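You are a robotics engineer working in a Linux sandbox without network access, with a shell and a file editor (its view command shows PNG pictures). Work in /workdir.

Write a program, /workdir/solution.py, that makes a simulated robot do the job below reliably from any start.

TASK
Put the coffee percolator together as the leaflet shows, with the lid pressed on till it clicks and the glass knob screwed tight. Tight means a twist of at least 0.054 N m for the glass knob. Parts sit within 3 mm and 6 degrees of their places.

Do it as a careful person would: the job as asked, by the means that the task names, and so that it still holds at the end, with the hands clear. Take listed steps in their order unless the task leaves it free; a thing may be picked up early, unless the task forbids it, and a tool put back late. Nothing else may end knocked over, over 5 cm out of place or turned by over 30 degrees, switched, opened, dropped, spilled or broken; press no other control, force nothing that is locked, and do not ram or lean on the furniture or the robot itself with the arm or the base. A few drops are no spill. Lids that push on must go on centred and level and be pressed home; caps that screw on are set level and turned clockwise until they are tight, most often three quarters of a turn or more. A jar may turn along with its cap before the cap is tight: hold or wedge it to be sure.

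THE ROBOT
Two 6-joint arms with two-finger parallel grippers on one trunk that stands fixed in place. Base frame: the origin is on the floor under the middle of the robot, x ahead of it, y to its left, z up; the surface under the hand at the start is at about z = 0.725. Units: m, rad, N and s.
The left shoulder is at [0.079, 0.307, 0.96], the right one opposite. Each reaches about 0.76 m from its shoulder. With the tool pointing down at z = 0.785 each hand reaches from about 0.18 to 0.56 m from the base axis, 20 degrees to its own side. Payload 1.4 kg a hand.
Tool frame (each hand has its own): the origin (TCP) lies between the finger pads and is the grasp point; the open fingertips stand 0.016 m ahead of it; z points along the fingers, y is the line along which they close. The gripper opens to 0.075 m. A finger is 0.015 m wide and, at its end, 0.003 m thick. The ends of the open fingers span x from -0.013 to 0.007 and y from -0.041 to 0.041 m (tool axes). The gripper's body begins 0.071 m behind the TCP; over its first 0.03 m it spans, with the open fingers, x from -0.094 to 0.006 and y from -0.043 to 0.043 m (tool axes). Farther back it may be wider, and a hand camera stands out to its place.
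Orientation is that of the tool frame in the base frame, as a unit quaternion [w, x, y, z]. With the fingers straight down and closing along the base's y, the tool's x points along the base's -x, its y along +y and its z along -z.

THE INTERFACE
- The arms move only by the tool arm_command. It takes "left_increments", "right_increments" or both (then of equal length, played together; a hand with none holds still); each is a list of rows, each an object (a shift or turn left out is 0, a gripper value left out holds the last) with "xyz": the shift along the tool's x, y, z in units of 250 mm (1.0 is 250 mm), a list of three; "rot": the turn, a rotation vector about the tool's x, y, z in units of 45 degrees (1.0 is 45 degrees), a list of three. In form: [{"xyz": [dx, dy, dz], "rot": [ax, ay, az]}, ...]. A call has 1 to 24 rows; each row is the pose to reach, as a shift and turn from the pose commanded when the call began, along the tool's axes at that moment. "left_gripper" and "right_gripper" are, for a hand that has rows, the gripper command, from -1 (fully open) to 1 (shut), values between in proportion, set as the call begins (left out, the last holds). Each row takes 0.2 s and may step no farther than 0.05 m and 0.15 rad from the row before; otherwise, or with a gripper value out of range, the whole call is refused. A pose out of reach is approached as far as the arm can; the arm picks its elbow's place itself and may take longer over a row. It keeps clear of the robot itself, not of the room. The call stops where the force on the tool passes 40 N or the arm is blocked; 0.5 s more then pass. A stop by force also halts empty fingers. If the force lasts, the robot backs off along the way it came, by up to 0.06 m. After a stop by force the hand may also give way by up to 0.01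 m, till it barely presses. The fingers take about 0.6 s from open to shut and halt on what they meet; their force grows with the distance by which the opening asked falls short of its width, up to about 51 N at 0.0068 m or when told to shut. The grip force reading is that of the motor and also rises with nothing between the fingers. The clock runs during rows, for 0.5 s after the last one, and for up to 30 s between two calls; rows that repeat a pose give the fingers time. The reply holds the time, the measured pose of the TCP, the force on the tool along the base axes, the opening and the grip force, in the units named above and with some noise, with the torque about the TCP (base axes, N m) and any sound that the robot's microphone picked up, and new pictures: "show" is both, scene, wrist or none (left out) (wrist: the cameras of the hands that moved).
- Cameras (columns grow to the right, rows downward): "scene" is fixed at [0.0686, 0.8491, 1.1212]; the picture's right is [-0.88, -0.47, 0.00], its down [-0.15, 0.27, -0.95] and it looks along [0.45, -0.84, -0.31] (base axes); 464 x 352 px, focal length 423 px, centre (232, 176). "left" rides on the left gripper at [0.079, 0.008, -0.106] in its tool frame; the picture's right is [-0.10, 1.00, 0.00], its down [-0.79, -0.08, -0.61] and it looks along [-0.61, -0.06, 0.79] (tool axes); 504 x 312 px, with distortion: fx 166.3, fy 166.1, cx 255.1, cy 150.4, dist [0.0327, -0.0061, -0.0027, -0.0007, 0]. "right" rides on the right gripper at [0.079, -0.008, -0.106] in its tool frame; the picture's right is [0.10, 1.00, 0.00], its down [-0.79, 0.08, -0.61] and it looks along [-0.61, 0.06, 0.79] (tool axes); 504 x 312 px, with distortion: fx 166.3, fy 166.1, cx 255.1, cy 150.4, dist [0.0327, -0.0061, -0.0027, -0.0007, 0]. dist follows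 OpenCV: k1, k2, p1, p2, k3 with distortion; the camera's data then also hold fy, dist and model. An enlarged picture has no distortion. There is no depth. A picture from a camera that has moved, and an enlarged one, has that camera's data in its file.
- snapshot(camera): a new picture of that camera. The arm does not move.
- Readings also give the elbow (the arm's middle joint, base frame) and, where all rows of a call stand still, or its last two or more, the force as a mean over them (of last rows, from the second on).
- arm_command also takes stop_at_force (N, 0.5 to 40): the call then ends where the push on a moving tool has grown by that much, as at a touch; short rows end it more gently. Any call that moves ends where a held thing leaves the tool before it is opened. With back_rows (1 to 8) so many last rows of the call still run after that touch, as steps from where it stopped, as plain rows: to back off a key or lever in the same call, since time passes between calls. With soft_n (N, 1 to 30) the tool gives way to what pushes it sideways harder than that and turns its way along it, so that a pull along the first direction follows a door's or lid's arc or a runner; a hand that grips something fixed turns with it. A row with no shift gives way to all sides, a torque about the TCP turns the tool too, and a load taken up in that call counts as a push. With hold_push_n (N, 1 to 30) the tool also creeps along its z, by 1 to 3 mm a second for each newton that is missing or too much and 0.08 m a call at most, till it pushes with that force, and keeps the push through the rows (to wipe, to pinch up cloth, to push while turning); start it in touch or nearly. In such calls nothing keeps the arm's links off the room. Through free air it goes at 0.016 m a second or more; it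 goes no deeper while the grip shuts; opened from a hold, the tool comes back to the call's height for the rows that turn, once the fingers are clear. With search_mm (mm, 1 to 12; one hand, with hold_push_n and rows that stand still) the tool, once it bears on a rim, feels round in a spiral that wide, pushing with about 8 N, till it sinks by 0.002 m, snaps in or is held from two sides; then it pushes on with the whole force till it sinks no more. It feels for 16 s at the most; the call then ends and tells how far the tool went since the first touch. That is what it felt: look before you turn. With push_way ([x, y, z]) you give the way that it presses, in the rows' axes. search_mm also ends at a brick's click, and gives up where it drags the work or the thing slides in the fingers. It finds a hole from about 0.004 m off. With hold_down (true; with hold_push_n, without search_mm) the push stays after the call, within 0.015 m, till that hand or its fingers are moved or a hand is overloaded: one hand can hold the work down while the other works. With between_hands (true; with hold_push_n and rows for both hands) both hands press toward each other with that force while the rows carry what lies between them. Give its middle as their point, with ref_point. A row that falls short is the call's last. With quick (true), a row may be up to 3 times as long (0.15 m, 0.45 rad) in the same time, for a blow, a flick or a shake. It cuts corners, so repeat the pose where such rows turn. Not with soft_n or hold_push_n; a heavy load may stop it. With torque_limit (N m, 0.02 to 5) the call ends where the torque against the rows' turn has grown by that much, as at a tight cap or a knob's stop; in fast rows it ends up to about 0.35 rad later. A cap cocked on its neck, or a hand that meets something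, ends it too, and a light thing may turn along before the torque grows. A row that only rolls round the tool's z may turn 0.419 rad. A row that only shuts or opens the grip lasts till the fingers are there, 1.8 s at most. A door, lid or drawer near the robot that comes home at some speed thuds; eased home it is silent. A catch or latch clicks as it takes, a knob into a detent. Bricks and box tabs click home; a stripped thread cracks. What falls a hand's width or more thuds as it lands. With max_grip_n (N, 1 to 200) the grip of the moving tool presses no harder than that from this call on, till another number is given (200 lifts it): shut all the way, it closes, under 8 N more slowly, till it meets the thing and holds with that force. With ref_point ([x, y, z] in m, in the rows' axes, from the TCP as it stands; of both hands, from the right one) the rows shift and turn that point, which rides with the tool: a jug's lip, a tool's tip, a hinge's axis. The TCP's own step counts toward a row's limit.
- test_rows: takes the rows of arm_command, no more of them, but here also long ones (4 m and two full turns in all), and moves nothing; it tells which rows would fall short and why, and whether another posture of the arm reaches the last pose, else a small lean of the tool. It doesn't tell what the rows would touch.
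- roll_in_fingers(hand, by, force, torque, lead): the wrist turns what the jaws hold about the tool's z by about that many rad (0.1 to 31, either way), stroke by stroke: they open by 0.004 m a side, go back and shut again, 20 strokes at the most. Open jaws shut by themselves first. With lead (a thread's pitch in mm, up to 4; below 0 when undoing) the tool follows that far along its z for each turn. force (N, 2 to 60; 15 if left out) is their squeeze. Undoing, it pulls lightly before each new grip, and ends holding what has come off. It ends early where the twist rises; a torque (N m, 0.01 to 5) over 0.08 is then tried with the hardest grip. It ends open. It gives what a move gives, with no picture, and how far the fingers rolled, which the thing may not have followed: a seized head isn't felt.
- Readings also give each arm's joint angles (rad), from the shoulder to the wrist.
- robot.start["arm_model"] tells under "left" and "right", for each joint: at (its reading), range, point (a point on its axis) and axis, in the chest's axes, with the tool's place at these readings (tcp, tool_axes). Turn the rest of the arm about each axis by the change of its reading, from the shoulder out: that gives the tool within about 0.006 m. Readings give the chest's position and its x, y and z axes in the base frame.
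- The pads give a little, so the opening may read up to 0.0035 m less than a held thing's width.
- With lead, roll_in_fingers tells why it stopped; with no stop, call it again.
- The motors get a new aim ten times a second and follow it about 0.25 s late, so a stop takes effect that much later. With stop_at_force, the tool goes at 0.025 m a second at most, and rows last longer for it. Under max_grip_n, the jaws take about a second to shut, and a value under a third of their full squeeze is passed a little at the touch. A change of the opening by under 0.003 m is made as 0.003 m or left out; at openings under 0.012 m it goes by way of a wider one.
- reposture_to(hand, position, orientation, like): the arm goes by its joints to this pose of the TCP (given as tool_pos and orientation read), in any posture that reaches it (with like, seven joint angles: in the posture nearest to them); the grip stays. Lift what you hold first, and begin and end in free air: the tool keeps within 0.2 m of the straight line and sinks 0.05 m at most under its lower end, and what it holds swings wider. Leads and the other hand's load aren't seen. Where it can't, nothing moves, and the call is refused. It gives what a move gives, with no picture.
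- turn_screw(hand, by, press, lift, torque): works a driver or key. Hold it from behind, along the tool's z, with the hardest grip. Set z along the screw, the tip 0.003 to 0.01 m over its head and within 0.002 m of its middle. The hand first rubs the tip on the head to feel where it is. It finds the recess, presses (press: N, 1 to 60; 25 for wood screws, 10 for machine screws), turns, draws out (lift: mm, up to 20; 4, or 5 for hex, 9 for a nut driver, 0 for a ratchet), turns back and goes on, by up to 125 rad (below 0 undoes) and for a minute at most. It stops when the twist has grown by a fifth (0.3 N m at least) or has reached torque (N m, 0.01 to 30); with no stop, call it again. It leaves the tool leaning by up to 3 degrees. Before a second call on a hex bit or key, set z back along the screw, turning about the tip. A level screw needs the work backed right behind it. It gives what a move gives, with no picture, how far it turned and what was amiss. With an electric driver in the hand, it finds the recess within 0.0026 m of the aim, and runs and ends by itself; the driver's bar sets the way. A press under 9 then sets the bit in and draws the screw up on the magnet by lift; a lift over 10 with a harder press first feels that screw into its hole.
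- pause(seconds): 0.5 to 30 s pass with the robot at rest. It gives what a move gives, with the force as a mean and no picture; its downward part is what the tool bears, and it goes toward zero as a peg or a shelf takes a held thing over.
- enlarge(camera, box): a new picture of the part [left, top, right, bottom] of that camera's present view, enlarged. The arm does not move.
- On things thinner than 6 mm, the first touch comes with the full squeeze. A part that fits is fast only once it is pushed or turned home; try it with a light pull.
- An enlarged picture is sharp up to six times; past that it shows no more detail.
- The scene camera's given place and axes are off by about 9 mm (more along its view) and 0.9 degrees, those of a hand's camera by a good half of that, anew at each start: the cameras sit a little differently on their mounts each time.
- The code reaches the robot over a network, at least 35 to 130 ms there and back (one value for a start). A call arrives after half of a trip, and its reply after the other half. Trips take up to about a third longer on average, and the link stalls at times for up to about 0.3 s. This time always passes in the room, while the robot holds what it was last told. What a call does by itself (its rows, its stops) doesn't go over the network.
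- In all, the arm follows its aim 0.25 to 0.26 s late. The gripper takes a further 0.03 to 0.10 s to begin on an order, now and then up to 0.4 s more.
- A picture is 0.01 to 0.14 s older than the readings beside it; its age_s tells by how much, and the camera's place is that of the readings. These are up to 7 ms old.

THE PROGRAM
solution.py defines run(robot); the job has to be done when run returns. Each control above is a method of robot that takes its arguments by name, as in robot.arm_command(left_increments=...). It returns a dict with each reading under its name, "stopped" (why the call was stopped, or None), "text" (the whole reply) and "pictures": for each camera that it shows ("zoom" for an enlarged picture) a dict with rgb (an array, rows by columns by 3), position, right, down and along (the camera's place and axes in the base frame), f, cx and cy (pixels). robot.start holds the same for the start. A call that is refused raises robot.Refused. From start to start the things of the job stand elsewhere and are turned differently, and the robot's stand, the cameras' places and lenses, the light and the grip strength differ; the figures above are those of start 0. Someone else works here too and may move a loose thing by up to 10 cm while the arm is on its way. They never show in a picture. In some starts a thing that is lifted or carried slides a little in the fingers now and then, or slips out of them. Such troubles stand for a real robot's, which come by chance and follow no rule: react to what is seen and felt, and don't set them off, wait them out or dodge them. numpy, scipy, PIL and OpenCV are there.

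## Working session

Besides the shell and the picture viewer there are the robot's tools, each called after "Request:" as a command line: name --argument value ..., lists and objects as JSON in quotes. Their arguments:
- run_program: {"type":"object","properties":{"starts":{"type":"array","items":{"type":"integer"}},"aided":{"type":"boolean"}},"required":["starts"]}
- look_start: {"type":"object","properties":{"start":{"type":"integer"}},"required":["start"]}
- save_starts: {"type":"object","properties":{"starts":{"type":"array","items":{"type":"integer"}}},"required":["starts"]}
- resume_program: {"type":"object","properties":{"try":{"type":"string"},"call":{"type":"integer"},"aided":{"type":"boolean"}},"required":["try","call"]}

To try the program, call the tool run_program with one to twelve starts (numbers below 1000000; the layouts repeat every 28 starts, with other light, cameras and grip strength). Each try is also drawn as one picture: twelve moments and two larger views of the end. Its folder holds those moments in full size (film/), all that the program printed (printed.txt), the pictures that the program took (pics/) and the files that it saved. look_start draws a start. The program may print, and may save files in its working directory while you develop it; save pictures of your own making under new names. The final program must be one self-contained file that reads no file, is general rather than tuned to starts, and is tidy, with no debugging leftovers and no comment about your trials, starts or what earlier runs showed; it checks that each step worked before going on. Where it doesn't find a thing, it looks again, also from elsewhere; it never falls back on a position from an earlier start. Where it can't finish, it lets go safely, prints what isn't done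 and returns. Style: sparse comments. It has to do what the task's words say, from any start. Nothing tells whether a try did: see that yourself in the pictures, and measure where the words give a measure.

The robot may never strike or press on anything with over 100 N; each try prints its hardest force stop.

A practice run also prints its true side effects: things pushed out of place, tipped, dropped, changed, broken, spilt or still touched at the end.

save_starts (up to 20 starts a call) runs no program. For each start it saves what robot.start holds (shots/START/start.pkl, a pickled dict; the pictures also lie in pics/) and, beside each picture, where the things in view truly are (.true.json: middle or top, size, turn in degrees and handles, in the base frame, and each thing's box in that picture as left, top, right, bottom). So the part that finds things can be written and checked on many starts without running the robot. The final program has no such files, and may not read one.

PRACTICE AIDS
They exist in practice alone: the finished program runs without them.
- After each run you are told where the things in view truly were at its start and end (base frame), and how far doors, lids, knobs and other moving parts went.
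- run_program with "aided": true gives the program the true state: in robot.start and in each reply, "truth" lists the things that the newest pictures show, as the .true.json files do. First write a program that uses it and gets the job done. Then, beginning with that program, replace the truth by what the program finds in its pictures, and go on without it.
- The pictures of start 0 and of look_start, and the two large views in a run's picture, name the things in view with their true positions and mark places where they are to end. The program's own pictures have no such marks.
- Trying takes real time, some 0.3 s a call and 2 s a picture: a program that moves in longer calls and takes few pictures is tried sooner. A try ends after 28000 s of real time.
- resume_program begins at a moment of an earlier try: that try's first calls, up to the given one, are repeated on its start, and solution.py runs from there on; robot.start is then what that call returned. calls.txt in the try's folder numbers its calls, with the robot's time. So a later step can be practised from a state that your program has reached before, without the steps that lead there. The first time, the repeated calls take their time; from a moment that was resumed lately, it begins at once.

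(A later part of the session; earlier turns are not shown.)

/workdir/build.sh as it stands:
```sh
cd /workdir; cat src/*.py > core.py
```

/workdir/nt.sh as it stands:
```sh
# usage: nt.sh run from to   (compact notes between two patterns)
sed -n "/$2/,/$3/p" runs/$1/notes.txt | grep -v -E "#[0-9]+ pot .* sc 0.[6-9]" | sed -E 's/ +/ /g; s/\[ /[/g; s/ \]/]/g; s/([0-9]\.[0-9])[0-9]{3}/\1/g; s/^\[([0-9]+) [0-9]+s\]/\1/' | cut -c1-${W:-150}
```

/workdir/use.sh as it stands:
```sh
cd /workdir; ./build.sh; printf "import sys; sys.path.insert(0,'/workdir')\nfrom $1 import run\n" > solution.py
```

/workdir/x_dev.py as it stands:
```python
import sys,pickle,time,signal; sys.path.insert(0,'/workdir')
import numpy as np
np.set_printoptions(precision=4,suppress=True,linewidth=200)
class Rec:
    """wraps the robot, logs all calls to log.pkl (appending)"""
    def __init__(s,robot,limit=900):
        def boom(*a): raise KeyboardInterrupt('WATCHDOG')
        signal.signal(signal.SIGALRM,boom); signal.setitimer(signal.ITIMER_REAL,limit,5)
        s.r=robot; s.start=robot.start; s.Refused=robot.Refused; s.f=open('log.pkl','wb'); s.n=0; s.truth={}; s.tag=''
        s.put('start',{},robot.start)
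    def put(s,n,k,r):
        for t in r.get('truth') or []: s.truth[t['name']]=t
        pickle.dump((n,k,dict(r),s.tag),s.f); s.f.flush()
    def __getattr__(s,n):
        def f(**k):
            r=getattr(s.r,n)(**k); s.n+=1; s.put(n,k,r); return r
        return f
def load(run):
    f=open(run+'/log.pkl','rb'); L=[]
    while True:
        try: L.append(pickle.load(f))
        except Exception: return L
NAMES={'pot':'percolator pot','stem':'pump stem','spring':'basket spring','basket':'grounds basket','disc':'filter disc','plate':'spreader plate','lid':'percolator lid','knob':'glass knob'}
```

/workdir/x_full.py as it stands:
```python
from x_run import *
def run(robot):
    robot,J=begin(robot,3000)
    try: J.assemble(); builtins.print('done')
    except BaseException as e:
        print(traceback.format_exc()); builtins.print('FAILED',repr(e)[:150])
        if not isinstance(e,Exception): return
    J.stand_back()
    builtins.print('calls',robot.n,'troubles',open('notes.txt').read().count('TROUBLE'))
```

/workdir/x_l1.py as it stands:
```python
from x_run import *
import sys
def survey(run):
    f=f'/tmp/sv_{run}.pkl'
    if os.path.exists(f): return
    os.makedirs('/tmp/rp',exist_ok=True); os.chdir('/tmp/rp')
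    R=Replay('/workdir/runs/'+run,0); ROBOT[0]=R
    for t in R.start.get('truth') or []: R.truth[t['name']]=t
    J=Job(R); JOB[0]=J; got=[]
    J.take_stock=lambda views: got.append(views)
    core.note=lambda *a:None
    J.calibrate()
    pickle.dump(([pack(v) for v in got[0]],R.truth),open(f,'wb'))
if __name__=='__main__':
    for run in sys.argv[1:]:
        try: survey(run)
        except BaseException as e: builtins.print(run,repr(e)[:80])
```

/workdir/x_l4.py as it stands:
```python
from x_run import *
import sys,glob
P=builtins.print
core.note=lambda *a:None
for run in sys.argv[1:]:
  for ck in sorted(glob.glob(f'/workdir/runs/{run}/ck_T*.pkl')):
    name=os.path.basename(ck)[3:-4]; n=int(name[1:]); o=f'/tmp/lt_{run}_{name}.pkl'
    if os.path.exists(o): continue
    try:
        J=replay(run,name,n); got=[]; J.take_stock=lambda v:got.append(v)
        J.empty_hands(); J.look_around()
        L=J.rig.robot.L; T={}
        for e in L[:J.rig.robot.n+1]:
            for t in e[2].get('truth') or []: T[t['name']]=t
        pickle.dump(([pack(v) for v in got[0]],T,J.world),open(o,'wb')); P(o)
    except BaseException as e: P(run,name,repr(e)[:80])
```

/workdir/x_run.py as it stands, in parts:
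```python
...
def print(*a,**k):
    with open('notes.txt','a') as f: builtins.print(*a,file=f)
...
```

```bash
cd /workdir; python3 - <<'E'
from x_dev import *
for run,n in (('022_start2',553),('027_start29',60),('029_start67',180)):
    L=load('runs/'+run); print(run); last={}
    for i in range(n-4,n+3):
        t={x['name']:(x['centre'],x['tilt']) for x in L[i][2].get('truth') or []}
        print(' ',i,L[i][0],L[i][2].get('left_tool_pos'),L[i][2].get('left_finger_gap'),{k[-6:]:v for k,v in t.items() if k in last and last[k]!=v})
        last.update(t)
E
W=120 ./nt.sh 029_start67 "TRUTH stem" "TRUTH spring" | grep -E "examine|TROUBLE|sight|plan|grip|put|held|felt|enter|aim|block|stock" | cut -c1-100 | sed -n '1,40p'
```

```text
022_start2
  549 arm_command [0.3152, -0.1116, 0.7609] 0.0448 {}
  550 arm_command [0.3145, -0.1094, 0.7594] 0.0448 {}
  551 arm_command [0.3138, -0.111, 0.7613] 0.0448 {}
  552 arm_command [0.3144, -0.1114, 0.7624] 0.0301 {'s knob': ([0.313, -0.135, 0.749], 1)}
  553 arm_command [0.3112, -0.1063, 0.7992] 0.0 {'s knob': ([0.262, -0.142, 0.741], 156)}
  554 arm_command [0.3112, -0.1062, 0.799] 0.0099 {'s knob': ([0.25, -0.147, 0.741], 157)}
  555 arm_command [0.308, -0.1013, 0.8375] 0.0099 {}
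027_start29
  56 arm_command [0.7088, 0.3029, 0.7642] 0.0459 {}
  57 arm_command [0.6989, 0.3035, 0.8015] 0.0459 {'p stem': ([0.772, 0.305, 0.775], 98)}
  58 enlarge None None {}
  59 arm_command [0.3944, 0.2571, 0.9218] 0.0459 {'p stem': ([0.393, 0.183, 0.906], 99)}
  60 arm_command [0.3957, 0.2518, 0.7985] 0.0007 {'p stem': ([0.395, 0.176, 0.743], 101)}
  61 arm_command [0.3959, 0.2519, 0.7985] 0.01 {}
  62 arm_command [0.3948, 0.2622, 0.8358] 0.01 {}
029_start67
  176 arm_command [0.368, -0.1039, 0.7449] 0.0287 {}
  177 arm_command [0.368, -0.1041, 0.7452] 0.0134 {'spring': ([0.379, -0.129, 0.741], 90)}
  178 arm_command [0.3614, -0.0933, 0.7815] 0.0134 {'spring': ([0.371, -0.119, 0.777], 90)}
  179 enlarge None None {}
  180 arm_command [0.364, -0.0729, 0.7929] 0.0 {'spring': ([0.388, -0.085, 0.732], 90)}
  181 arm_command [0.3641, -0.0729, 0.7929] 0.01 {}
  182 arm_command [0.3584, -0.0658, 0.8297] 0.01 {}
135 #27 examine right spring sc 0.75 d [8. -1. -1.1] da 89.9 tilt 89.9 [0.58 0.75]
138 #28 examine right spring sc 0.76 d [5.9 0.4 -2.5] da 89.9 tilt 89.9 [0.36 0.76]
138 plan right 3 -180 (array([0.372, -0.135, 0.74]), array([-0.5 , 0.87, 0.]))
142 #29 sight right spring sc 0.73 d [-1.9 2.4 -3.8] da 1.4 tilt 89.2
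144 felt -3.0
147 #30 sight right spring sc 0.70 d [0. 0.5 1.5] da 2.3 tilt 89.2
150 gripped 15.0 [0.1 0.3 1.0]
152 #31 held right spring sc 0.79 d [2.1 0.8 -0.8] da 1.0 tilt 88.9
154 #32 held right spring sc 0.57 d [-0. 0.1 0.2] da 0.0 tilt 90.3
156 put down [0.5 -1.162 2.4]
161 #33 examine right spring sc 0.62 d [-0.9 2.5 1.9] da 0.6 tilt 90.5 [0.15 0.62]
164 #34 examine right spring sc 0.69 d [-0.8 5.7 -3.] da 1.9 tilt 90.8 [0.33 0.69]
164 plan left 0 -45 (array([0.384, 0.032, 0.725]), array([0., 0., 1.]))
168 #35 sight left spring sc 0.79 d [0.1 -4.2 -6.2] da 0.9 tilt 89.9
170 felt -4.8
173 #36 sight left spring sc 0.85 d [2.1 -0.7 2.7] da 0.5 tilt 89.5
177 gripped 13.4 [-0.3 -0.6 0.663]
179 #37 held left spring sc 0.75 d [0.3 0.4 -0.6] da 0.2 tilt 89.6
180 TROUBLE stopped in row 5 (left hand): the held thing left the tool; the commanded pose is now th
210 #38 stock pot [0.514 0.11] stem [0.514 0.11] basket [0.53 0.448] lid [0.522 -0.124] disc [0.552 
215 #39 examine left spring sc 0.75 d [3.6 -1.5 -2.7] da 90.0 tilt 90.0 [0.64 0.75]
218 #40 examine left spring sc 0.75 d [3.6 -1.5 -2.7] da 90.0 tilt 90.0 [0.46 0.74]
218 plan left 0 -55 (array([0.4 , 0.08 , 0.725]), array([0., 0., 1.]))
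221 #41 sight left spring sc 0.83 d [0.1 1.5 -2.7] da 3.2 tilt 89.8
224 felt -4.8
227 #42 sight left spring sc 0.58 d [1.4 1.8 2.6] da 0.5 tilt 89.3
231 gripped 13.6 [-0.1 0.025 -0.9]
233 #43 held left spring sc 0.95 d [0.9 -0.3 0.9] da 1.7 tilt 87.3
235 #44 held left spring sc 0.88 d [0.2 -0.1 -0.3] da 0.1 tilt 15.5
237 put down [0.4 0.4 5.9]
242 #45 examine left spring sc 0.73 d [-1. 2.4 -0.3] da 1.4 tilt 1.4 [0.73 0.55]
245 #46 examine left spring sc 0.84 d [-0.2 -2.5 -1.3] da 4.3 tilt 4.3 [0.84 0.69]
245 plan left 0 20 None
248 #47 sight left spring sc 0.84 d [-2.4 4.9 -0.5] da 0.2 tilt 0.2
250 felt -4.1
252 #48 sight left spring sc 0.89 d [2.6 -1.1 2.1] da 0.9 tilt 0.9
255 gripped 13.8 [-0.3 -0.2 -0.3]
257 #49 held left spring sc 0.87 d [-1.9 1.8 2.5] da 0.4 tilt 0.6
264 #54 held left spring sc 0.74 d [4.9 0.3 -4.8] da 3.3 tilt 4.7
267 #58 held left spring sc 0.77 d [0.1 0. 2.8] da 3.4 tilt 3.7
```

```bash
cd /workdir; ./build.sh; ./use.sh x_full; cat solution.py; python3 -c "import core"
```

```text
import sys; sys.path.insert(0,'/workdir')
from x_full import run
```

Request:
run_program --starts '[34,62,64,66,56,59,60,68,69,63]' --aided true

```text
start 34: the program ran to its end; ended at 1259 s after 798 calls; force stops 0; side effects: none; picture: runs/030_start34/film.png
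truly, at the start (base frame, m): percolator pot middle [0.419, 0.033, 0.792], turned 149.0 degrees; pump stem middle [0.501, 0.208, 0.804], turned 98.0 degrees; basket spring middle [0.334, -0.112, 0.732], turned 91.0 degrees; grounds basket middle [0.311, 0.292, 0.753], turned 26.0 degrees; filter disc middle [0.546, -0.321, 0.738], turned 176.0 degrees; spreader plate middle [0.604, 0.242, 0.742], turned 98.0 degrees; percolator lid middle [0.351, -0.282, 0.749], turned 21.0 degrees; glass knob middle [0.639, -0.191, 0.748], turned -12.0 degrees; blue prep board middle [0.453, 0.307, 0.729], turned -87.0 degrees; teal prep board middle [0.493, -0.212, 0.729], turned -93.0 degrees; yellow beaker middle [0.585, -0.45, 0.769], turned -90.0 degrees
truly, at the end (base frame, m): percolator pot middle [0.419, 0.029, 0.792], turned 143.0 degrees; spreader plate middle [0.421, 0.029, 0.849], turned 74.0 degrees; percolator lid middle [0.421, 0.027, 0.87], turned 66.0 degrees; glass knob middle [0.421, 0.027, 0.895], turned 23.0 degrees; blue prep board middle [0.453, 0.307, 0.729], turned -87.0 degrees; teal prep board middle [0.494, -0.212, 0.729], turned -93.0 degrees; yellow beaker middle [0.585, -0.45, 0.769], turned -90.0 degrees; yellow beaker lid middle [0.575, -0.555, 0.735], turned -90.0 degrees
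done
calls 798 troubles 3

start 62: the program ran to its end; ended at 1725 s after 982 calls; force stops 0; side effects: none; picture: runs/030_start62/film.png
truly, at the start (base frame, m): percolator pot middle [0.419, 0.033, 0.792], turned 149.0 degrees; pump stem middle [0.501, 0.208, 0.804], turned 98.0 degrees; basket spring middle [0.334, -0.112, 0.732], turned 91.0 degrees; grounds basket middle [0.311, 0.292, 0.753], turned 26.0 degrees; filter disc middle [0.546, -0.321, 0.738], turned 176.0 degrees; spreader plate middle [0.604, 0.242, 0.742], turned 98.0 degrees; percolator lid middle [0.351, -0.282, 0.749], turned 21.0 degrees; glass knob middle [0.639, -0.191, 0.748], turned -12.0 degrees; blue prep board middle [0.453, 0.307, 0.729], turned -87.0 degrees; teal prep board middle [0.493, -0.212, 0.729], turned -93.0 degrees; yellow beaker middle [0.585, -0.45, 0.769], turned -90.0 degrees; green beaker middle [0.68, -0.405, 0.769], turned -90.0 degrees
truly, at the end (base frame, m): percolator pot middle [0.42, 0.034, 0.792], turned 141.0 degrees; grounds basket middle [0.422, 0.034, 0.826], turned 27.0 degrees; spreader plate middle [0.422, 0.033, 0.849], turned 58.0 degrees; percolator lid middle [0.422, 0.032, 0.87], turned 25.0 degrees; glass knob middle [0.422, 0.032, 0.895], turned -6.0 degrees; blue prep board middle [0.453, 0.307, 0.729], turned -87.0 degrees; teal prep board middle [0.493, -0.212, 0.729], turned -93.0 degrees; yellow beaker middle [0.585, -0.45, 0.769], turned -90.0 degrees; green beaker middle [0.68, -0.405, 0.769], turned -90.0 degrees
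done
calls 982 troubles 5

start 64: the program ran to its end; ended at 901 s after 570 calls; force stops 0; side effects: none; picture: runs/030_start64/film.png
truly, at the start (base frame, m): percolator pot middle [0.458, 0.106, 0.792], turned 31.0 degrees; pump stem middle [0.598, 0.285, 0.804], turned -140.0 degrees; basket spring middle [0.593, -0.266, 0.741], turned -13.0 degrees; grounds basket middle [0.343, 0.26, 0.751], turned 180.0 degrees; filter disc middle [0.384, -0.113, 0.738], turned -160.0 degrees; spreader plate middle [0.463, 0.472, 0.742], turned 109.0 degrees; percolator lid middle [0.62, -0.181, 0.749], turned 0.0 degrees; glass knob middle [0.336, -0.211, 0.748], turned -76.0 degrees; blue prep board middle [0.494, 0.37, 0.729], turned -83.0 degrees
truly, at the end (base frame, m): percolator pot middle [0.458, 0.103, 0.792], turned 21.0 degrees; pump stem middle [0.455, 0.102, 0.8], turned 178.0 degrees; spreader plate middle [0.455, 0.102, 0.849], turned 43.0 degrees; percolator lid middle [0.456, 0.102, 0.87], turned 20.0 degrees; glass knob middle [0.456, 0.102, 0.895], turned -56.0 degrees; blue prep board middle [0.494, 0.37, 0.729], turned -83.0 degrees; teal prep board middle [0.477, -0.17, 0.729], turned -86.0 degrees; yellow beaker middle [0.585, -0.4, 0.769], turned -90.0 degrees; yellow beaker lid middle [0.575, -0.505, 0.735], turned -90.0 degrees; green beaker middle [0.68, -0.355, 0.769], turned -90.0 degrees
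done
calls 570 troubles 0

start 66: the program ran to its end; ended at 934 s after 611 calls; force stops 0; side effects: none; picture: runs/030_start66/film.png
truly, at the start (base frame, m): percolator pot middle [0.502, 0.157, 0.792], turned 123.0 degrees; pump stem middle [0.358, 0.452, 0.804], turned 138.0 degrees; basket spring middle [0.409, -0.163, 0.741], turned 36.0 degrees; grounds basket middle [0.337, 0.317, 0.753], turned 52.0 degrees; filter disc middle [0.494, -0.186, 0.738], turned 77.0 degrees; spreader plate middle [0.499, 0.405, 0.742], turned 0.0 degrees; percolator lid middle [0.407, -0.058, 0.749], turned 129.0 degrees; glass knob middle [0.586, -0.168, 0.748], turned -158.0 degrees; blue prep board middle [0.457, 0.423, 0.729], turned -90.0 degrees; teal prep board middle [0.45, -0.107, 0.729], turned -91.0 degrees; yellow beaker middle [0.535, -0.35, 0.769], turned -90.0 degrees; green beaker middle [0.63, -0.305, 0.769], turned -90.0 degrees
truly, at the end (base frame, m): percolator pot middle [0.502, 0.156, 0.792], turned 113.0 degrees; pump stem middle [0.502, 0.153, 0.8], turned 92.0 degrees; grounds basket middle [0.503, 0.153, 0.826], turned 79.0 degrees; spreader plate middle [0.503, 0.153, 0.849], turned -37.0 degrees; percolator lid middle [0.503, 0.153, 0.87], turned 159.0 degrees; glass knob middle [0.503, 0.153, 0.895], turned -105.0 degrees; blue prep board middle [0.457, 0.423, 0.729], turned -90.0 degrees; yellow beaker middle [0.535, -0.35, 0.769], turned -90.0 degrees; yellow beaker lid middle [0.525, -0.455, 0.735], turned -90.0 degrees; teal prep board middle [0.45, -0.107, 0.729], turned -91.0 degrees; green beaker lid middle [0.525, -0.55, 0.735], turned -90.0 degrees; green beaker middle [0.63, -0.305, 0.769],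 turned -90.0 degrees
done
calls 611 troubles 0

start 56: the program ran to its end; ended at 1053 s after 631 calls; force stops 0; side effects: none; picture: runs/030_start56/film.png
truly, at the start (base frame, m): percolator pot middle [0.386, 0.041, 0.792], turned -59.0 degrees; pump stem middle [0.524, 0.245, 0.804], turned -127.0 degrees; basket spring middle [0.374, -0.177, 0.741], turned 126.0 degrees; grounds basket middle [0.39, 0.214, 0.753], turned -170.0 degrees; filter disc middle [0.32, -0.242, 0.738], turned -110.0 degrees; spreader plate middle [0.443, 0.411, 0.742], turned 158.0 degrees; percolator lid middle [0.518, -0.178, 0.749], turned 102.0 degrees; glass knob middle [0.452, -0.366, 0.74], turned -108.0 degrees; teal prep board middle [0.433, -0.205, 0.729], turned -92.0 degrees; blue prep board middle [0.438, 0.32, 0.729], turned -83.0 degrees; yellow beaker middle [0.535, -0.45, 0.769], turned -90.0 degrees; green beaker middle [0.63, -0.405, 0.769], turned -90.0 degrees; yellow beaker lid middle [0.525, -0.555, 0.735], turned -90.0 degrees
truly, at the end (base frame, m): percolator pot middle [0.386, 0.04, 0.792], turned -68.0 degrees; pump stem middle [0.385, 0.043, 0.8], turned -171.0 degrees; spreader plate middle [0.385, 0.042, 0.849], turned 90.0 degrees; percolator lid middle [0.385, 0.043, 0.87], turned 108.0 degrees; glass knob middle [0.385, 0.043, 0.895], turned 156.0 degrees; blue prep board middle [0.438, 0.32, 0.729], turned -83.0 degrees; teal prep board middle [0.434, -0.205, 0.729], turned -92.0 degrees; yellow beaker middle [0.535, -0.45, 0.769], turned -90.0 degrees; yellow beaker lid middle [0.525, -0.555, 0.735], turned -90.0 degrees; green beaker middle [0.63, -0.405, 0.769], turned -90.0 degrees
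done
calls 631 troubles 0

start 59: the program ran to its end; ended at 1094 s after 655 calls; force stops 0; side effects: none; picture: runs/030_start59/film.png
truly, at the start (base frame, m): percolator pot middle [0.325, 0.09, 0.792], turned 173.0 degrees; pump stem middle [0.484, 0.31, 0.804], turned -48.0 degrees; basket spring middle [0.228, -0.253, 0.741], turned -34.0 degrees; grounds basket middle [0.244, 0.314, 0.753], turned 23.0 degrees; filter disc middle [0.35, -0.276, 0.737], turned -172.0 degrees; spreader plate middle [0.37, 0.469, 0.74], turned 142.0 degrees; percolator lid middle [0.446, -0.101, 0.749], turned -117.0 degrees; glass knob middle [0.267, -0.006, 0.74], turned -30.0 degrees; blue prep board middle [0.361, 0.347, 0.729], turned -82.0 degrees; teal prep board middle [0.347, -0.16, 0.729], turned -85.0 degrees; yellow beaker middle [0.485, -0.4, 0.769], turned -90.0 degrees; green beaker middle [0.58, -0.355, 0.769], turned -90.0 degrees; yellow beaker lid middle [0.475, -0.505, 0.735], turned -90.0 degrees
truly, at the end (base frame, m): percolator pot middle [0.325, 0.089, 0.792], turned 164.0 degrees; pump stem middle [0.327, 0.09, 0.8], turned -106.0 degrees; grounds basket middle [0.327, 0.089, 0.826], turned -123.0 degrees; spreader plate middle [0.328, 0.089, 0.849], turned 35.0 degrees; percolator lid middle [0.328, 0.088, 0.87], turned -127.0 degrees; glass knob middle [0.328, 0.088, 0.895], turned 142.0 degrees; blue prep board middle [0.361, 0.347, 0.729], turned -82.0 degrees; yellow beaker middle [0.485, -0.4, 0.769], turned -90.0 degrees; teal prep board middle [0.347, -0.16, 0.729], turned -85.0 degrees; yellow beaker lid middle [0.475, -0.505, 0.735], turned -90.0 degrees; green beaker middle [0.58, -0.355, 0.769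], turned -90.0 degrees; green beaker lid middle [0.475, -0.6, 0.735], turned -90.0 degrees; purple beaker middle [0.675, -0.4, 0.769], turned -90.0 degrees
done
calls 655 troubles 0

start 60: the program ran to its end; ended at 992 s after 617 calls; force stops 0; side effects: none; picture: runs/030_start60/film.png
truly, at the start (base frame, m): percolator pot middle [0.571, 0.226, 0.792], turned -148.0 degrees; pump stem middle [0.775, 0.482, 0.739], turned -48.0 degrees; basket spring middle [0.489, -0.116, 0.741], turned 143.0 degrees; grounds basket middle [0.373, 0.398, 0.752], turned -39.0 degrees; filter disc middle [0.406, -0.162, 0.738], turned -174.0 degrees; spreader plate middle [0.594, 0.556, 0.742], turned -5.0 degrees; percolator lid middle [0.405, -0.041, 0.749], turned -101.0 degrees; glass knob middle [0.588, -0.144, 0.748], turned 99.0 degrees; blue prep board middle [0.528, 0.455, 0.729], turned -87.0 degrees; yellow beaker lid middle [0.625, -0.405, 0.735], turned -90.0 degrees; green beaker lid middle [0.625, -0.5, 0.735], turned -90.0 degrees
truly, at the end (base frame, m): percolator pot middle [0.572, 0.225, 0.792], turned -156.0 degrees; pump stem middle [0.575, 0.226, 0.8], turned -178.0 degrees; grounds basket middle [0.575, 0.226, 0.826], turned -137.0 degrees; spreader plate middle [0.575, 0.226, 0.849], turned -48.0 degrees; percolator lid middle [0.574, 0.226, 0.87], turned -77.0 degrees; glass knob middle [0.574, 0.226, 0.895], turned 150.0 degrees; blue prep board middle [0.528, 0.455, 0.729], turned -87.0 degrees; yellow beaker middle [0.635, -0.3, 0.769], turned -90.0 degrees; yellow beaker lid middle [0.625, -0.405, 0.735], turned -90.0 degrees; teal prep board middle [0.507, -0.1, 0.729], turned -90.0 degrees; green beaker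 lid middle [0.625, -0.5, 0.735], turned -90.0 degrees
done
calls 617 troubles 0

start 68: the program ran to its end; ended at 1039 s after 608 calls; force stops 0; side effects: none; picture: runs/030_start68/film.png
truly, at the start (base frame, m): percolator pot middle [0.427, 0.129, 0.792], turned 166.0 degrees; pump stem middle [0.725, 0.359, 0.739], turned 99.0 degrees; basket spring middle [0.625, -0.126, 0.741], turned 77.0 degrees; grounds basket middle [0.46, 0.268, 0.753], turned -60.0 degrees; filter disc middle [0.347, -0.03, 0.73], turned -138.0 degrees; spreader plate middle [0.537, 0.445, 0.742], turned -159.0 degrees; percolator lid middle [0.433, -0.228, 0.749], turned 97.0 degrees; glass knob middle [0.529, -0.142, 0.748], turned 101.0 degrees; blue prep board middle [0.478, 0.37, 0.729], turned -85.0 degrees; teal prep board middle [0.522, -0.159, 0.729], turned -86.0 degrees; yellow beaker middle [0.585, -0.4, 0.769], turned -90.0 degrees
truly, at the end (base frame, m): percolator pot middle [0.428, 0.127, 0.792], turned 157.0 degrees; pump stem middle [0.429, 0.127, 0.8], turned 50.0 degrees; grounds basket middle [0.43, 0.127, 0.826], turned -103.0 degrees; spreader plate middle [0.43, 0.127, 0.849], turned 160.0 degrees; percolator lid middle [0.43, 0.126, 0.87], turned 67.0 degrees; glass knob middle [0.43, 0.126, 0.895], turned 137.0 degrees; blue prep board middle [0.478, 0.37, 0.729], turned -85.0 degrees; yellow beaker middle [0.585, -0.4, 0.769], turned -90.0 degrees; teal prep board middle [0.522, -0.159, 0.729], turned -86.0 degrees; yellow beaker lid middle [0.575, -0.505, 0.735], turned -90.0 degrees; green beaker middle [0.68, -0.355, 0.769], turned -90.0 degrees; green beaker lid middle [0.575, -0.6, 0.735], turned -90.0 degrees
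done
calls 608 troubles 0

start 69: the program ran to its end; ended at 1002 s after 620 calls; force stops 0; side effects: none; picture: runs/030_start69/film.png
truly, at the start (base frame, m): percolator pot middle [0.456, 0.217, 0.792], turned 140.0 degrees; pump stem middle [0.379, 0.368, 0.804], turned 102.0 degrees; basket spring middle [0.413, -0.083, 0.741], turned 105.0 degrees; grounds basket middle [0.314, 0.477, 0.751], turned 166.0 degrees; filter disc middle [0.433, -0.169, 0.738], turned -163.0 degrees; spreader plate middle [0.427, 0.593, 0.74], turned 163.0 degrees; percolator lid middle [0.515, 0.016, 0.749], turned -165.0 degrees; glass knob middle [0.531, -0.153, 0.748], turned 51.0 degrees; teal prep board middle [0.509, -0.056, 0.729], turned -77.0 degrees; blue prep board middle [0.475, 0.475, 0.729], turned -90.0 degrees; yellow beaker middle [0.585, -0.3, 0.769], turned -90.0 degrees
truly, at the end (base frame, m): percolator pot middle [0.457, 0.216, 0.792], turned 131.0 degrees; spreader plate middle [0.458, 0.213, 0.849], turned 78.0 degrees; percolator lid middle [0.459, 0.214, 0.87], turned -157.0 degrees; glass knob middle [0.459, 0.214, 0.895], turned 101.0 degrees; blue prep board middle [0.475, 0.475, 0.729], turned -90.0 degrees; yellow beaker middle [0.585, -0.3, 0.769], turned -90.0 degrees; yellow beaker lid middle [0.575, -0.405, 0.735], turned -90.0 degrees; green beaker lid middle [0.575, -0.5, 0.735], turned -90.0 degrees; teal prep board middle [0.509, -0.056, 0.729], turned -77.0 degrees
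done
calls 620 troubles 1

start 63: the program ran to its end; ended at 995 s after 610 calls; force stops 0; side effects: none; picture: runs/030_start63/film.png
truly, at the start (base frame, m): percolator pot middle [0.478, 0.042, 0.792], turned -135.0 degrees; pump stem middle [0.575, 0.22, 0.804], turned -170.0 degrees; basket spring middle [0.362, -0.106, 0.741], turned 74.0 degrees; grounds basket middle [0.411, 0.227, 0.753], turned 42.0 degrees; filter disc middle [0.283, -0.216, 0.738], turned 106.0 degrees; spreader plate middle [0.517, 0.405, 0.742], turned 3.0 degrees; percolator lid middle [0.58, -0.214, 0.749], turned 174.0 degrees; glass knob middle [0.353, -0.219, 0.748], turned -92.0 degrees; teal prep board middle [0.436, -0.206, 0.729], turned -85.0 degrees; blue prep board middle [0.436, 0.307, 0.729], turned -86.0 degrees; yellow beaker middle [0.535, -0.45, 0.769], turned -90.0 degrees; green beaker middle [0.63, -0.405, 0.769], turned -90.0 degrees
truly, at the end (base frame, m): percolator pot middle [0.48, 0.04, 0.792], turned -155.0 degrees; spreader plate middle [0.483, 0.041, 0.849], turned -59.0 degrees; percolator lid middle [0.483, 0.041, 0.87], turned -147.0 degrees; glass knob middle [0.483, 0.041, 0.895], turned -84.0 degrees; blue prep board middle [0.436, 0.307, 0.729], turned -86.0 degrees; teal prep board middle [0.436, -0.206, 0.729], turned -85.0 degrees; yellow beaker middle [0.535, -0.45, 0.769], turned -90.0 degrees; yellow beaker lid middle [0.525, -0.555, 0.735], turned -90.0 degrees; green beaker middle [0.63, -0.405, 0.769], turned -90.0 degrees; green beaker lid middle [0.525, -0.65, 0.735], turned -90.0 degrees
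done
calls 610 troubles 1
```

```bash
cd /workdir; cp core.py v/core_030.py; for s in 34 62; do echo "== $s"; W=120 ./nt.sh 030_start$s "TRUTH stem" "TRUTH spring" | grep -E "examine|TROUBLE|sight|plan|grip|put|held|felt|enter|block|stock|seated" | sed -E 's/ spring sc/ sc/; s/stock.*spring/stock spring/' | cut -c1-92; done; grep -H TROUBLE runs/030_start{34,62,69,63}/notes.txt | cut -c1-140
```

```text
== 34
118 #24 examine left sc 0.69 d [4.7 0.5 -2.] da 90.5 tilt 90.5 [0.47 0.69]
121 #25 examine left sc 0.77 d [2.5 -2.2 0.5] da 89.9 tilt 89.9 [0.54 0.77]
121 plan right 2 65 (array([0.368, -0.112, 0.733]), array([0., 0., 1.]))
127 #26 sight right sc 0.74 d [-0.6 -2.5 -2.5] da 1.8 tilt 89.6
129 felt 1.9
132 #27 sight right sc 0.75 d [-0.6 0.6 -0.7] da 2.2 tilt 89.6
139 gripped 14.5 [-3.392 0.3 0.1]
141 #28 held right sc 0.91 d [0.3 0.2 0.1] da 0.0 tilt 87.4
143 #29 held right sc 0.88 d [0.1 -0.1 -0.1] da 0.1 tilt 15.3
146 put down [8.032 5.8 -1.3]
153 #30 examine left sc 0.75 d [8.8 -0.4 -1.2] da 2.6 tilt 2.6 [0.75 0.59]
156 #31 examine left sc 0.75 d [8.8 -0.4 -1.2] da 2.6 tilt 2.6 [0.7 0.58]
156 plan left 0 20 None
159 #32 sight left sc 0.65 d [0.4 0.6 -2.5] da 0.7 tilt 0.7
162 felt -6.483
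165 #33 sight left sc 0.79 d [6.8 -2.6 1.] da 1.6 tilt 1.6
172 gripped 14.5 [0.2 -0.3 -0.2]
174 #34 held left sc 0.84 d [0.5 0.2 0.4] da 0.1 tilt 0.1
181 #39 held left sc 0.73 d [1.2 0.6 -2.3] da 4.3 tilt 7.4
184 #43 held left sc 0.74 d [-0.3 0.3 3.1] da 2.1 tilt 2.3
187 #47 held left sc 0.71 d [0.3 0.7 -3.] da 0.4 tilt 0.7
195 #51 held left sc 0.70 d [-0.1 0.6 0.1] da 0.0 tilt 0.2
201 #55 held left sc 0.70 d [-0.2 -0.2 0.1] da 0.1 tilt 0.4
201 entered 133.4 [-0.5 0.2] 0.3
206 blocked 91.089 [-3.284 1.9 -4.5] [0.5, -0.4, 2.2]
214 #61 seated sc 0.76 d [-0.2 0.3 -2.9] da 1.1 tilt 1.1
== 62
128 #24 examine right sc 0.48 d [4.3 28.5 -0.5] da 4.0 tilt 4.0 [0.48 0.32]
131 #25 examine right sc 0.48 d [4.3 28.5 -0.5] da 4.0 tilt 4.0 [0.45 0.27]
134 #26 examine right sc 0.00 d [1.1 13.7 1.1] da 90.3 tilt 90.3 [0. 0.]
137 #27 examine right sc 0.01 d [8.5 10.4 3.3] da 3.5 tilt 3.5 [0.01 0.]
141 #28 examine left sc 0.20 d [19.5 -25.5 1.3] da 2.5 tilt 2.5 [0.2 0.12]
144 #29 examine left sc 0.20 d [19.5 -25.5 1.3] da 2.5 tilt 2.5 [0.12 0.09]
144 TROUBLE the spring is not where it was seen
174 #30 stock pot [0.43 0.027] stem [0.43 0.028] basket [0.322 0.288] lid [0.358 -0.284] dis
178 #31 examine left sc 0.14 d [7.5 -14.2 0.1] da 89.6 tilt 89.6 [0.13 0.14]
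181 #32 examine left sc 0.20 d [15.7 -23.2 6.3] da 2.3 tilt 2.3 [0.2 0.08]
185 #33 examine right sc 0.01 d [1. 12.5 1.] da 2.7 tilt 2.7 [0.01 0.]
188 #34 examine right sc 0.01 d [7. 1.3 3.] da 5.2 tilt 5.2 [0.01 0.]
191 #35 examine right sc 0.00 d [32. 8.1 0.] da 90.1 tilt 90.1 [0. 0.]
195 #36 examine right sc 0.00 d [32. 8.1 0.] da 90.1 tilt 90.1 [0. 0.]
198 #37 examine right sc 0.46 d [6.9 26.1 -0.] da 3.7 tilt 3.7 [0.46 0.36]
201 #38 examine right sc 0.46 d [6.9 26.1 -0.] da 3.7 tilt 3.7 [0.41 0.41]
201 TROUBLE the spring is not where it was seen
231 #39 stock pot [0.431 0.026] stem [0.431 0.027] basket [0.322 0.288] lid [0.358 -0.286] d
238 #44 seated sc 0.13 d [1.2 -0.7 60.7] da 1.7 tilt 1.7
242 #45 examine left sc 0.01 d [-17. 13.5 -0.1] da 4.7 tilt 4.7 [0.01 0.01]
246 #46 examine left sc 0.01 d [-17. 13.5 -0.1] da 4.7 tilt 4.7 [0.01 0.]
251 #47 examine right sc 0.01 d [1.6 12.3 2.] da 2.4 tilt 2.4 [0.01 0.]
254 #48 examine right sc 0.01 d [1.6 12.3 2.] da 2.4 tilt 2.4 [0. 0.]
257 #49 examine right sc 0.09 d [-6.4 -10.9 -3.5] da 89.4 tilt 89.4 [0.04 0.09]
260 #50 examine right sc 0.09 d [-6.4 -10.9 -3.5] da 89.4 tilt 89.4 [0. 0.01]
264 #51 examine left sc 0.19 d [24.5 21.4 3.3] da 3.9 tilt 3.9 [0.19 0.07]
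267 #52 examine left sc 0.24 d [33.3 12. 8.5] da 1.3 tilt 1.3 [0.24 0.27]
270 #53 examine left sc 0.03 d [7.6 -1.5 -7.] da 90.0 tilt 90.0 [0.03 0.03]
273 #54 examine left sc 0.03 d [7.6 -1.5 -7.] da 90.0 tilt 90.0 [0.01 0.02]
273 TROUBLE the spring is not where it was seen
303 #55 stock pot [0.431 0.029] stem [0.43 0.029] basket [0.322 0.288] lid [0.358 -0.284] di
307 #56 examine left sc 0.03 d [-2.7 -21.4 -2.2] da 6.3 tilt 6.3 [0.03 0.03]
310 #57 examine left sc 0.04 d [0.3 -24.3 -0.1] da 90.0 tilt 90.0 [0.01 0.04]
314 #58 examine right sc 0.00 d [2.1 11.9 1.8] da 2.7 tilt 2.7 [0. 0.]
317 #59 examine right sc 0.02 d [4.7 11.4 4.8] da 8.8 tilt 8.8 [0.02 0.]
321 #60 examine left sc 0.00 d [2.8 6.8 -0.9] da 90.4 tilt 90.4 [0. 0.]
324 #61 examine left sc 0.01 d [6.1 12.2 -1.7] da 4.8 tilt 4.8 [0.01 0.]
327 #62 examine left sc 0.06 d [-21.6 12.2 -1.7] da 89.7 tilt 89.7 [0.04 0.06]
330 #63 examine left sc 0.06 d [-21.6 12.2 -1.7] da 89.7 tilt 89.7 [0.04 0.04]
334 #64 examine right sc 0.02 d [-12.6 -16.6 -0.5] da 90.2 tilt 90.2 [0.01 0.02]
338 #65 examine right sc 0.02 d [-12.6 -16.6 -0.5] da 90.2 tilt 90.2 [0. 0.]
341 #66 examine right sc 0.09 d [-0.7 -10.3 -3.] da 88.8 tilt 88.8 [0.02 0.09]
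344 #67 examine right sc 0.09 d [-0.7 -10.3 -3.] da 88.8 tilt 88.8 [0.02 0.03]
344 TROUBLE the spring is not where it was seen
374 #68 stock pot [0.43 0.028] stem [0.43 0.029] basket [0.322 0.288] lid [0.358 -0.284] dis
381 #73 seated sc 0.13 d [0.8 -0.1 62.4] da 0.8 tilt 0.8
385 #74 examine left sc 0.01 d [15.6 1. 0.9] da 1.9 tilt 1.9 [0.01 0.01]
388 #75 examine left sc 0.01 d [15.6 1. 0.9] da 1.9 tilt 1.9 [0.01 0.01]
392 #76 examine right sc 0.01 d [0. 10.3 2.] da 2.3 tilt 2.3 [0.01 0.]
395 #77 examine right sc 0.01 d [0. 10.3 2.] da 2.3 tilt 2.3 [0. 0.]
398 #78 examine right sc 0.00 d [35.3 0.2 0.5] da 0.5 tilt 0.5 [0. 0.]
402 #79 examine right sc 0.00 d [35.3 0.2 0.5] da 0.5 tilt 0.5 [0. 0.]
406 #80 examine left sc 0.00 d [-6.5 17.8 -0.3] da 1.0 tilt 1.0 [0. 0.]
409 #81 examine left sc 0.00 d [-6.5 17.8 -0.3] da 1.0 tilt 1.0 [0. 0.]
413 #82 examine right sc 0.00 d [-24.9 -2.9 -0.9] da 90.2 tilt 90.2 [0. 0.]
416 #83 examine right sc 0.05 d [-16.6 2.7 -0.8] da 89.9 tilt 89.9 [0. 0.05]
420 #84 examine right sc 0.18 d [16.7 -26. -1.9] da 88.8 tilt 88.8 [0.05 0.18]
423 #85 examine right sc 0.18 d [16.7 -26. -1.9] da 88.8 tilt 88.8 [0.01 0.01]
426 #86 examine right sc 0.00 d [21.3 5. -0.1] da 90.0 tilt 90.0 [0. 0.]
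429 #87 examine right sc 0.00 d [21.3 5. -0.1] da 90.0 tilt 90.0 [0. 0.]
429 TROUBLE the spring is not where it was seen
459 #88 stock pot [0.432 0.028] stem [0.432 0.028] basket [0.322 0.288] lid [0.36 -0.286] di
464 #89 examine left sc 0.01 d [-17. 13.7 0.1] da 4.4 tilt 4.4 [0.01 0.01]
468 #90 examine left sc 0.01 d [-26.1 9.4 -3.] da 1.9 tilt 1.9 [0.01 0.]
473 #91 examine right sc 0.00 d [1.7 11.2 2.3] da 2.8 tilt 2.8 [0. 0.]
476 #92 examine right sc 0.01 d [7. 2.6 2.2] da 3.6 tilt 3.6 [0.01 0.]
479 #93 examine right sc 0.11 d [-0.7 10.3 2.] da 90.7 tilt 90.7 [0.02 0.11]
482 #94 examine right sc 0.10 d [13.7 -17.6 0.8] da 6.1 tilt 6.1 [0.1 0.08]
485 #95 examine right sc 0.10 d [13.7 -17.6 0.8] da 6.1 tilt 6.1 [0. 0.01]
490 #96 examine left sc 0.74 d [-14.2 4.4 -2.1] da 89.7 tilt 89.7 [0.62 0.74]
493 #97 examine left sc 0.80 d [-14.1 4.9 -2.] da 90.1 tilt 90.1 [0.67 0.8]
493 plan right 0 -90 (array([0.407, -0.124, 0.74]), array([-0.87, -0.5 , 0.]))
499 #98 sight right sc 0.74 d [-4.9 3.2 2.4] da 4.3 tilt 90.0
501 felt 1.4
504 #99 sight right sc 0.77 d [1.5 -0.6 0.7] da 1.3 tilt 90.2
507 gripped 13.8 [-0.0 0.4 -0.1]
509 #100 held right sc 0.91 d [0.6 0.7 -2.4] da 0.6 tilt 89.6
511 #101 held right sc 0.83 d [0.1 0.3 0.] da 0.1 tilt 90.1
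514 put down [-0.3 -0.6 -1.4]
519 #102 examine right sc 0.57 d [0.5 -2.4 -2.7] da 175.9 tilt 89.9 [0.14 0.57]
522 #103 examine right sc 0.67 d [-2.5 0.6 -0.9] da 165.8 tilt 90.4 [0.42 0.67]
522 plan right 0 -45 (array([0.352, -0.08 , 0.725]), array([0., 0., 1.]))
525 #104 sight right sc 0.53 d [0.9 5.2 -3.] da 2.9 tilt 88.6
527 felt 7.3
529 #105 sight right sc 0.60 d [-0.4 -3.1 -4.5] da 3.3 tilt 88.1
534 gripped 13.5 [1.2 0.55 0.5]
536 #106 held right sc 0.77 d [0. -0.1 -0.4] da 0.1 tilt 88.0
539 #107 held right sc 0.75 d [0.8 0. 0.3] da 0.1 tilt 5.4
541 put down [2.9 -3.1 11.8]
549 #108 examine left sc 0.74 d [9.8 -1.5 0.3] da 5.6 tilt 5.6 [0.74 0.71]
552 #109 examine left sc 0.78 d [8.1 -3.1 2.6] da 2.1 tilt 2.1 [0.78 0.77]
552 plan left 0 20 None
555 #110 sight left sc 0.81 d [-2.4 1.4 3.1] da 0.9 tilt 0.9
557 felt 1.0
560 #111 sight left sc 0.86 d [-0.4 0.2 -1.2] da 2.1 tilt 2.1
563 gripped 13.8 [0.5 -0.7 0.0]
565 #112 held left sc 0.91 d [1.5 -0.1 1.] da 0.6 tilt 0.8
572 #117 held left sc 0.73 d [0.1 0.5 0.] da 0.1 tilt 1.4
575 #121 held left sc 0.75 d [-0. -0.4 -0.5] da 0.1 tilt 0.1
581 #125 held left sc 0.79 d [-0.4 0. 0.7] da 0.8 tilt 1.1
587 #129 held left sc 0.86 d [0.3 0.1 -0.9] da 3.8 tilt 3.7
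587 entered 131.8 [0.1 2.2] 3.6
606 #135 seated sc 0.84 d [-0.1 0.3 -0.3] da 2.6 tilt 2.6
runs/030_start34/notes.txt:[423 1145s] TROUBLE the lid is not where it was seen
runs/030_start34/notes.txt:[464 1223s] TROUBLE the lid is not where it was seen
runs/030_start34/notes.txt:[513 1331s] TROUBLE the lid is not where it was seen
runs/030_start62/notes.txt:[144 489s] TROUBLE the spring is not where it was seen
runs/030_start62/notes.txt:[201 596s] TROUBLE the spring is not where it was seen
runs/030_start62/notes.txt:[273 751s] TROUBLE the spring is not where it was seen
runs/030_start62/notes.txt:[344 909s] TROUBLE the spring is not where it was seen
runs/030_start62/notes.txt:[429 1103s] TROUBLE the spring is not where it was seen
runs/030_start69/notes.txt:[372 999s] TROUBLE stopped in row 5 (left hand): the held thing left the tool; the commanded pose is now the meas
runs/030_start63/notes.txt:[375 1014s] TROUBLE the lid is not where it was seen
```

```bash
cd /workdir; W=130 ./nt.sh 030_start63 "===== screw" "xxx" | tail -12;  grep -E "TRUTH" runs/030_start63/notes.txt | sed -E 's/ +/ /g' | cut -c1-120; grep -h proof runs/030*/notes.txt | sed -E 's/.*proof//' | tr '\n' ' '
```

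```text
538 twist 386.5 None 0.0 [-2.3, 1.4, 1.5] [-0.11, 0.13, 0.03]
547 twist 446.1 None 0.0 [-2.9, 2.8, 2.6] [0.01, 0.09, -0.01]
555 twist 505.9 None 0.0 [0.4, 0.6, 5.3] [-0.09, 0.07, 0.0]
564 twist 565.2 None 0.0 [-3.3, 1.8, 2.5] [-0.2, 0.04, 0.01]
572 twist 624.5 None 0.0 [3.3, -1.3, 5.7] [0.0, 0.08, 0.09]
580 twist 684.0 None 0.0 [-4.2, 3.0, 0.2] [-0.1, -0.06, 0.04]
588 twist 721.2 stopped in row 7 (left hand): the torque 0.0 [-0.4, 0.2, 1.2] [0.08, 0.02, -0.06]
589 twist 729.9 None 0.0 [3.7, -1.6, 2.8] [0.09, 0.14, 0.11]
590 proof [0.02, 0.14, 0.1]
601 twist 733.5 stopped in row 3 (left hand): the torque 0.0 [4.3, -2.2, 1.5] [0.08, 0.08, -0.13]
602 twist 741.7 None 0.0 [-2.9, 1.4, -0.2] [-0.05, -0.08, 0.12]
603 proof [-0.04, -0.04, 0.16]
 TRUTH stem [-2. 0.] [ 4. 146.] tilt 0 yaw 175.0 pot [0.478, 0.042, 0.792] -135.0 0
 TRUTH spring [-1. 0.] [65. 81.] tilt 0 yaw 104.0 pot [0.478, 0.042, 0.792] -135.0 0
 TRUTH basket [-1. 0.] [ 81. 121.] tilt 0 yaw 30.0 pot [0.478, 0.042, 0.792] -135.0 0
 TRUTH disc [-1. -1.] [84. 95.] tilt 0 yaw 156.0 pot [0.478, 0.042, 0.792] -135.0 0
 TRUTH plate [-1. -1.] [115. 133.] tilt 0 yaw -38.0 pot [0.478, 0.042, 0.792] -135.0 0
 TRUTH lid [-1. -1.] [128. 161.] tilt 0 yaw -126.0 pot [0.478, 0.043, 0.792] -135.0 0
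 [-0.02, -0.09, 0.14]  [-0.01, -0.04, 0.15]  [-0.08, -0.01, 0.14]  [-0.05, 0.03, 0.21]  [0.0, -0.08, 0.18]  [0.02, 0.14, 0.1]  [-0.04, -0.04, 0.16]  [0.09, 0.01, 0.16]  [0.04, 0.06, 0.15]  [0.07, -0.18, 0.16]  [0.04, -0.05, 0.17] 
```

```bash
cd /workdir; export OMP_NUM_THREADS=1; for s in 34 63; do W=150 ./nt.sh 030_start$s "===== lid" "TRUTH lid" | grep -E "examine|TROUBLE|sight|plan|grip|put|stock" | sed -E 's/stock.*( lid \[[^]]*\]).*/stock \1/' | cut -c1-110; done; W=150 ./nt.sh 030_start69 "===== lid" "TRUTH lid" | grep -E "examine|TROUBLE|sight|plan|grip|put|stock|held" | sed -E 's/stock.*( lid \[[^]]*\]).*/stock \1/' | cut -c1-110 | head -14; (timeout 550 python3 x_l4.py 030_start62 & timeout 500 python3 x_l4.py 030_start34; timeout 200 python3 x_l1.py 030_start62 030_start34; wait)
```

```text
423 #152 examine left lid sc 0.39 d [-4.2 -9.4 -6.8] da 10.4 tilt 10.4 [0.39]
423 TROUBLE the lid is not where it was seen
454 #153 stock  lid [0.356 -0.262]
459 #154 examine left lid sc 0.40 d [2.1 -13.3 -8.5] da 11.1 tilt 11.1 [0.4]
464 #155 examine right lid sc 0.12 d [17.4 22. 0.2] da 9.3 tilt 9.3 [0.12]
464 TROUBLE the lid is not where it was seen
494 #156 stock pot [0.408 0.052] stem [0.411 0.051] spring [0.408 0.052] basket [0.408 0.052] disc [0.408 0.05
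505 #162 examine left lid sc 0.10 d [0.6 0.2 1.2] da 11.1 tilt 11.1 [0.1]
509 #163 examine left lid sc 0.17 d [3.4 12.4 5.6] da 12.1 tilt 12.1 [0.17]
513 #164 examine left lid sc 0.13 d [-11.3 -26.9 2.] da 9.8 tilt 9.8 [0.13]
513 TROUBLE the lid is not where it was seen
544 #165 stock pot [0.408 0.055] stem [0.411 0.054] spring [0.408 0.055] basket [0.408 0.055] disc [0.408 0.05
548 #166 examine right lid sc 0.10 d [5.2 5.7 -1.6] da 12.7 tilt 12.7 [0.1]
552 #167 examine left lid sc 0.18 d [8.7 7.6 0.9] da 12.7 tilt 12.7 [0.18]
556 #168 examine left lid sc 0.45 d [1.3 -10.7 -9.3] da 9.8 tilt 9.8 [0.45]
560 #169 examine left lid sc 0.16 d [-3.3 1.4 2.1] da 12.6 tilt 12.6 [0.16]
560 plan right 0 10 (array([0.416, -0.144, 0.733]), array([0., 0., 1.]))
564 #170 sight right lid sc 0.77 d [-4.9 12.2 0.4] da 3.2 tilt 10.3
566 #171 sight right lid sc 0.69 d [0.6 0.5 -0.4] da 0.2 tilt 10.5
570 gripped 30.7 [0.4 -0.4 -1.0]
577 put down [0.5 -2.0 0.9]
584 #174 examine left lid sc 0.76 d [14.8 -10.1 -10.5] da 2.3 tilt 2.3 [0.76]
584 plan left 0 30 None
587 #175 sight left lid sc 0.79 d [2.9 -2.5 -0.7] da 0.3 tilt 2.1
590 #176 sight left lid sc 0.66 d [-0.3 -1. 1.3] da 0.5 tilt 1.7
597 gripped 30.4 [0.2 -0.8 0.8]
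347 #121 examine right lid sc 0.82 d [-2.2 0.1 -5.] da 0.6 tilt 0.6 [0.82]
347 plan right 0 15 (array([0.32 , 0.112, 0.725]), array([0., 0., 1.]))
350 #122 sight right lid sc 0.87 d [2.2 0. -0.2] da 0.2 tilt 0.4
352 #123 sight right lid sc 0.76 d [0.2 0.2 -0.2] da 0.1 tilt 0.5
357 gripped 30.8 [0.4 0.8 -0.4]
365 put down [-0.6 -0.267 0.6]
372 #126 examine left lid sc 0.80 d [6. -4.4 -2.4] da 0.5 tilt 0.5 [0.8]
372 plan left 0 20 None
375 #127 sight left lid sc 0.12 d [-2.1 30.4 6.7] da 3.8 tilt 4.3
375 TROUBLE the lid is not where it was seen
405 #128 stock  lid [0.318 0.03]
409 #129 examine left lid sc 0.79 d [4.8 -1.1 -3.8] da 0.3 tilt 0.3 [0.79]
409 plan left 0 20 None
412 #130 sight left lid sc 0.80 d [0.3 -0.2 0.2] da 0.3 tilt 0.5
414 #131 sight left lid sc 0.76 d [-0.6 -0. -0.] da 0.1 tilt 0.5
419 gripped 30.8 [0.2 -0.2 -0.5]
361 #132 examine left lid sc 0.84 d [0.6 0.9 -3.3] da 0.6 tilt 0.6 [0.84]
361 plan left 0 20 None
365 #133 sight left lid sc 0.84 d [-0.5 -0. 0.1] da 0.2 tilt 0.8
367 #134 sight left lid sc 0.79 d [-0. 0.3 0.] da 0.1 tilt 0.7
371 gripped 30.9 [-0.288 -0.1 -0.0]
372 TROUBLE stopped in row 5 (left hand): the held thing left the tool; the commanded pose is now the measured
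402 #135 stock  lid [0.504 0.026]
406 #136 examine left lid sc 0.83 d [0.5 1.9 -3.3] da 0.6 tilt 0.6 [0.83]
406 plan left 0 20 None
411 #137 sight left lid sc 0.84 d [-0. -2.4 0.8] da 0.2 tilt 0.7
413 #138 sight left lid sc 0.75 d [-0.1 0.8 -0.7] da 0.0 tilt 0.8
416 gripped 30.9 [0.7 -0.1 -0.3]
418 #139 held left lid sc 0.81 d [0.1 0. 0.1] da 0.2 tilt 0.7
425 #144 held left lid sc 0.64 d [1. -0.2 -0.8] da 0.1 tilt 1.2
/tmp/lt_030_start34_T423.pkl
/tmp/lt_030_start34_T464.pkl
/tmp/lt_030_start34_T513.pkl
/tmp/lt_030_start62_T144.pkl
/tmp/lt_030_start62_T201.pkl
/tmp/lt_030_start62_T273.pkl
/tmp/lt_030_start62_T344.pkl
/tmp/lt_030_start62_T429.pkl
```

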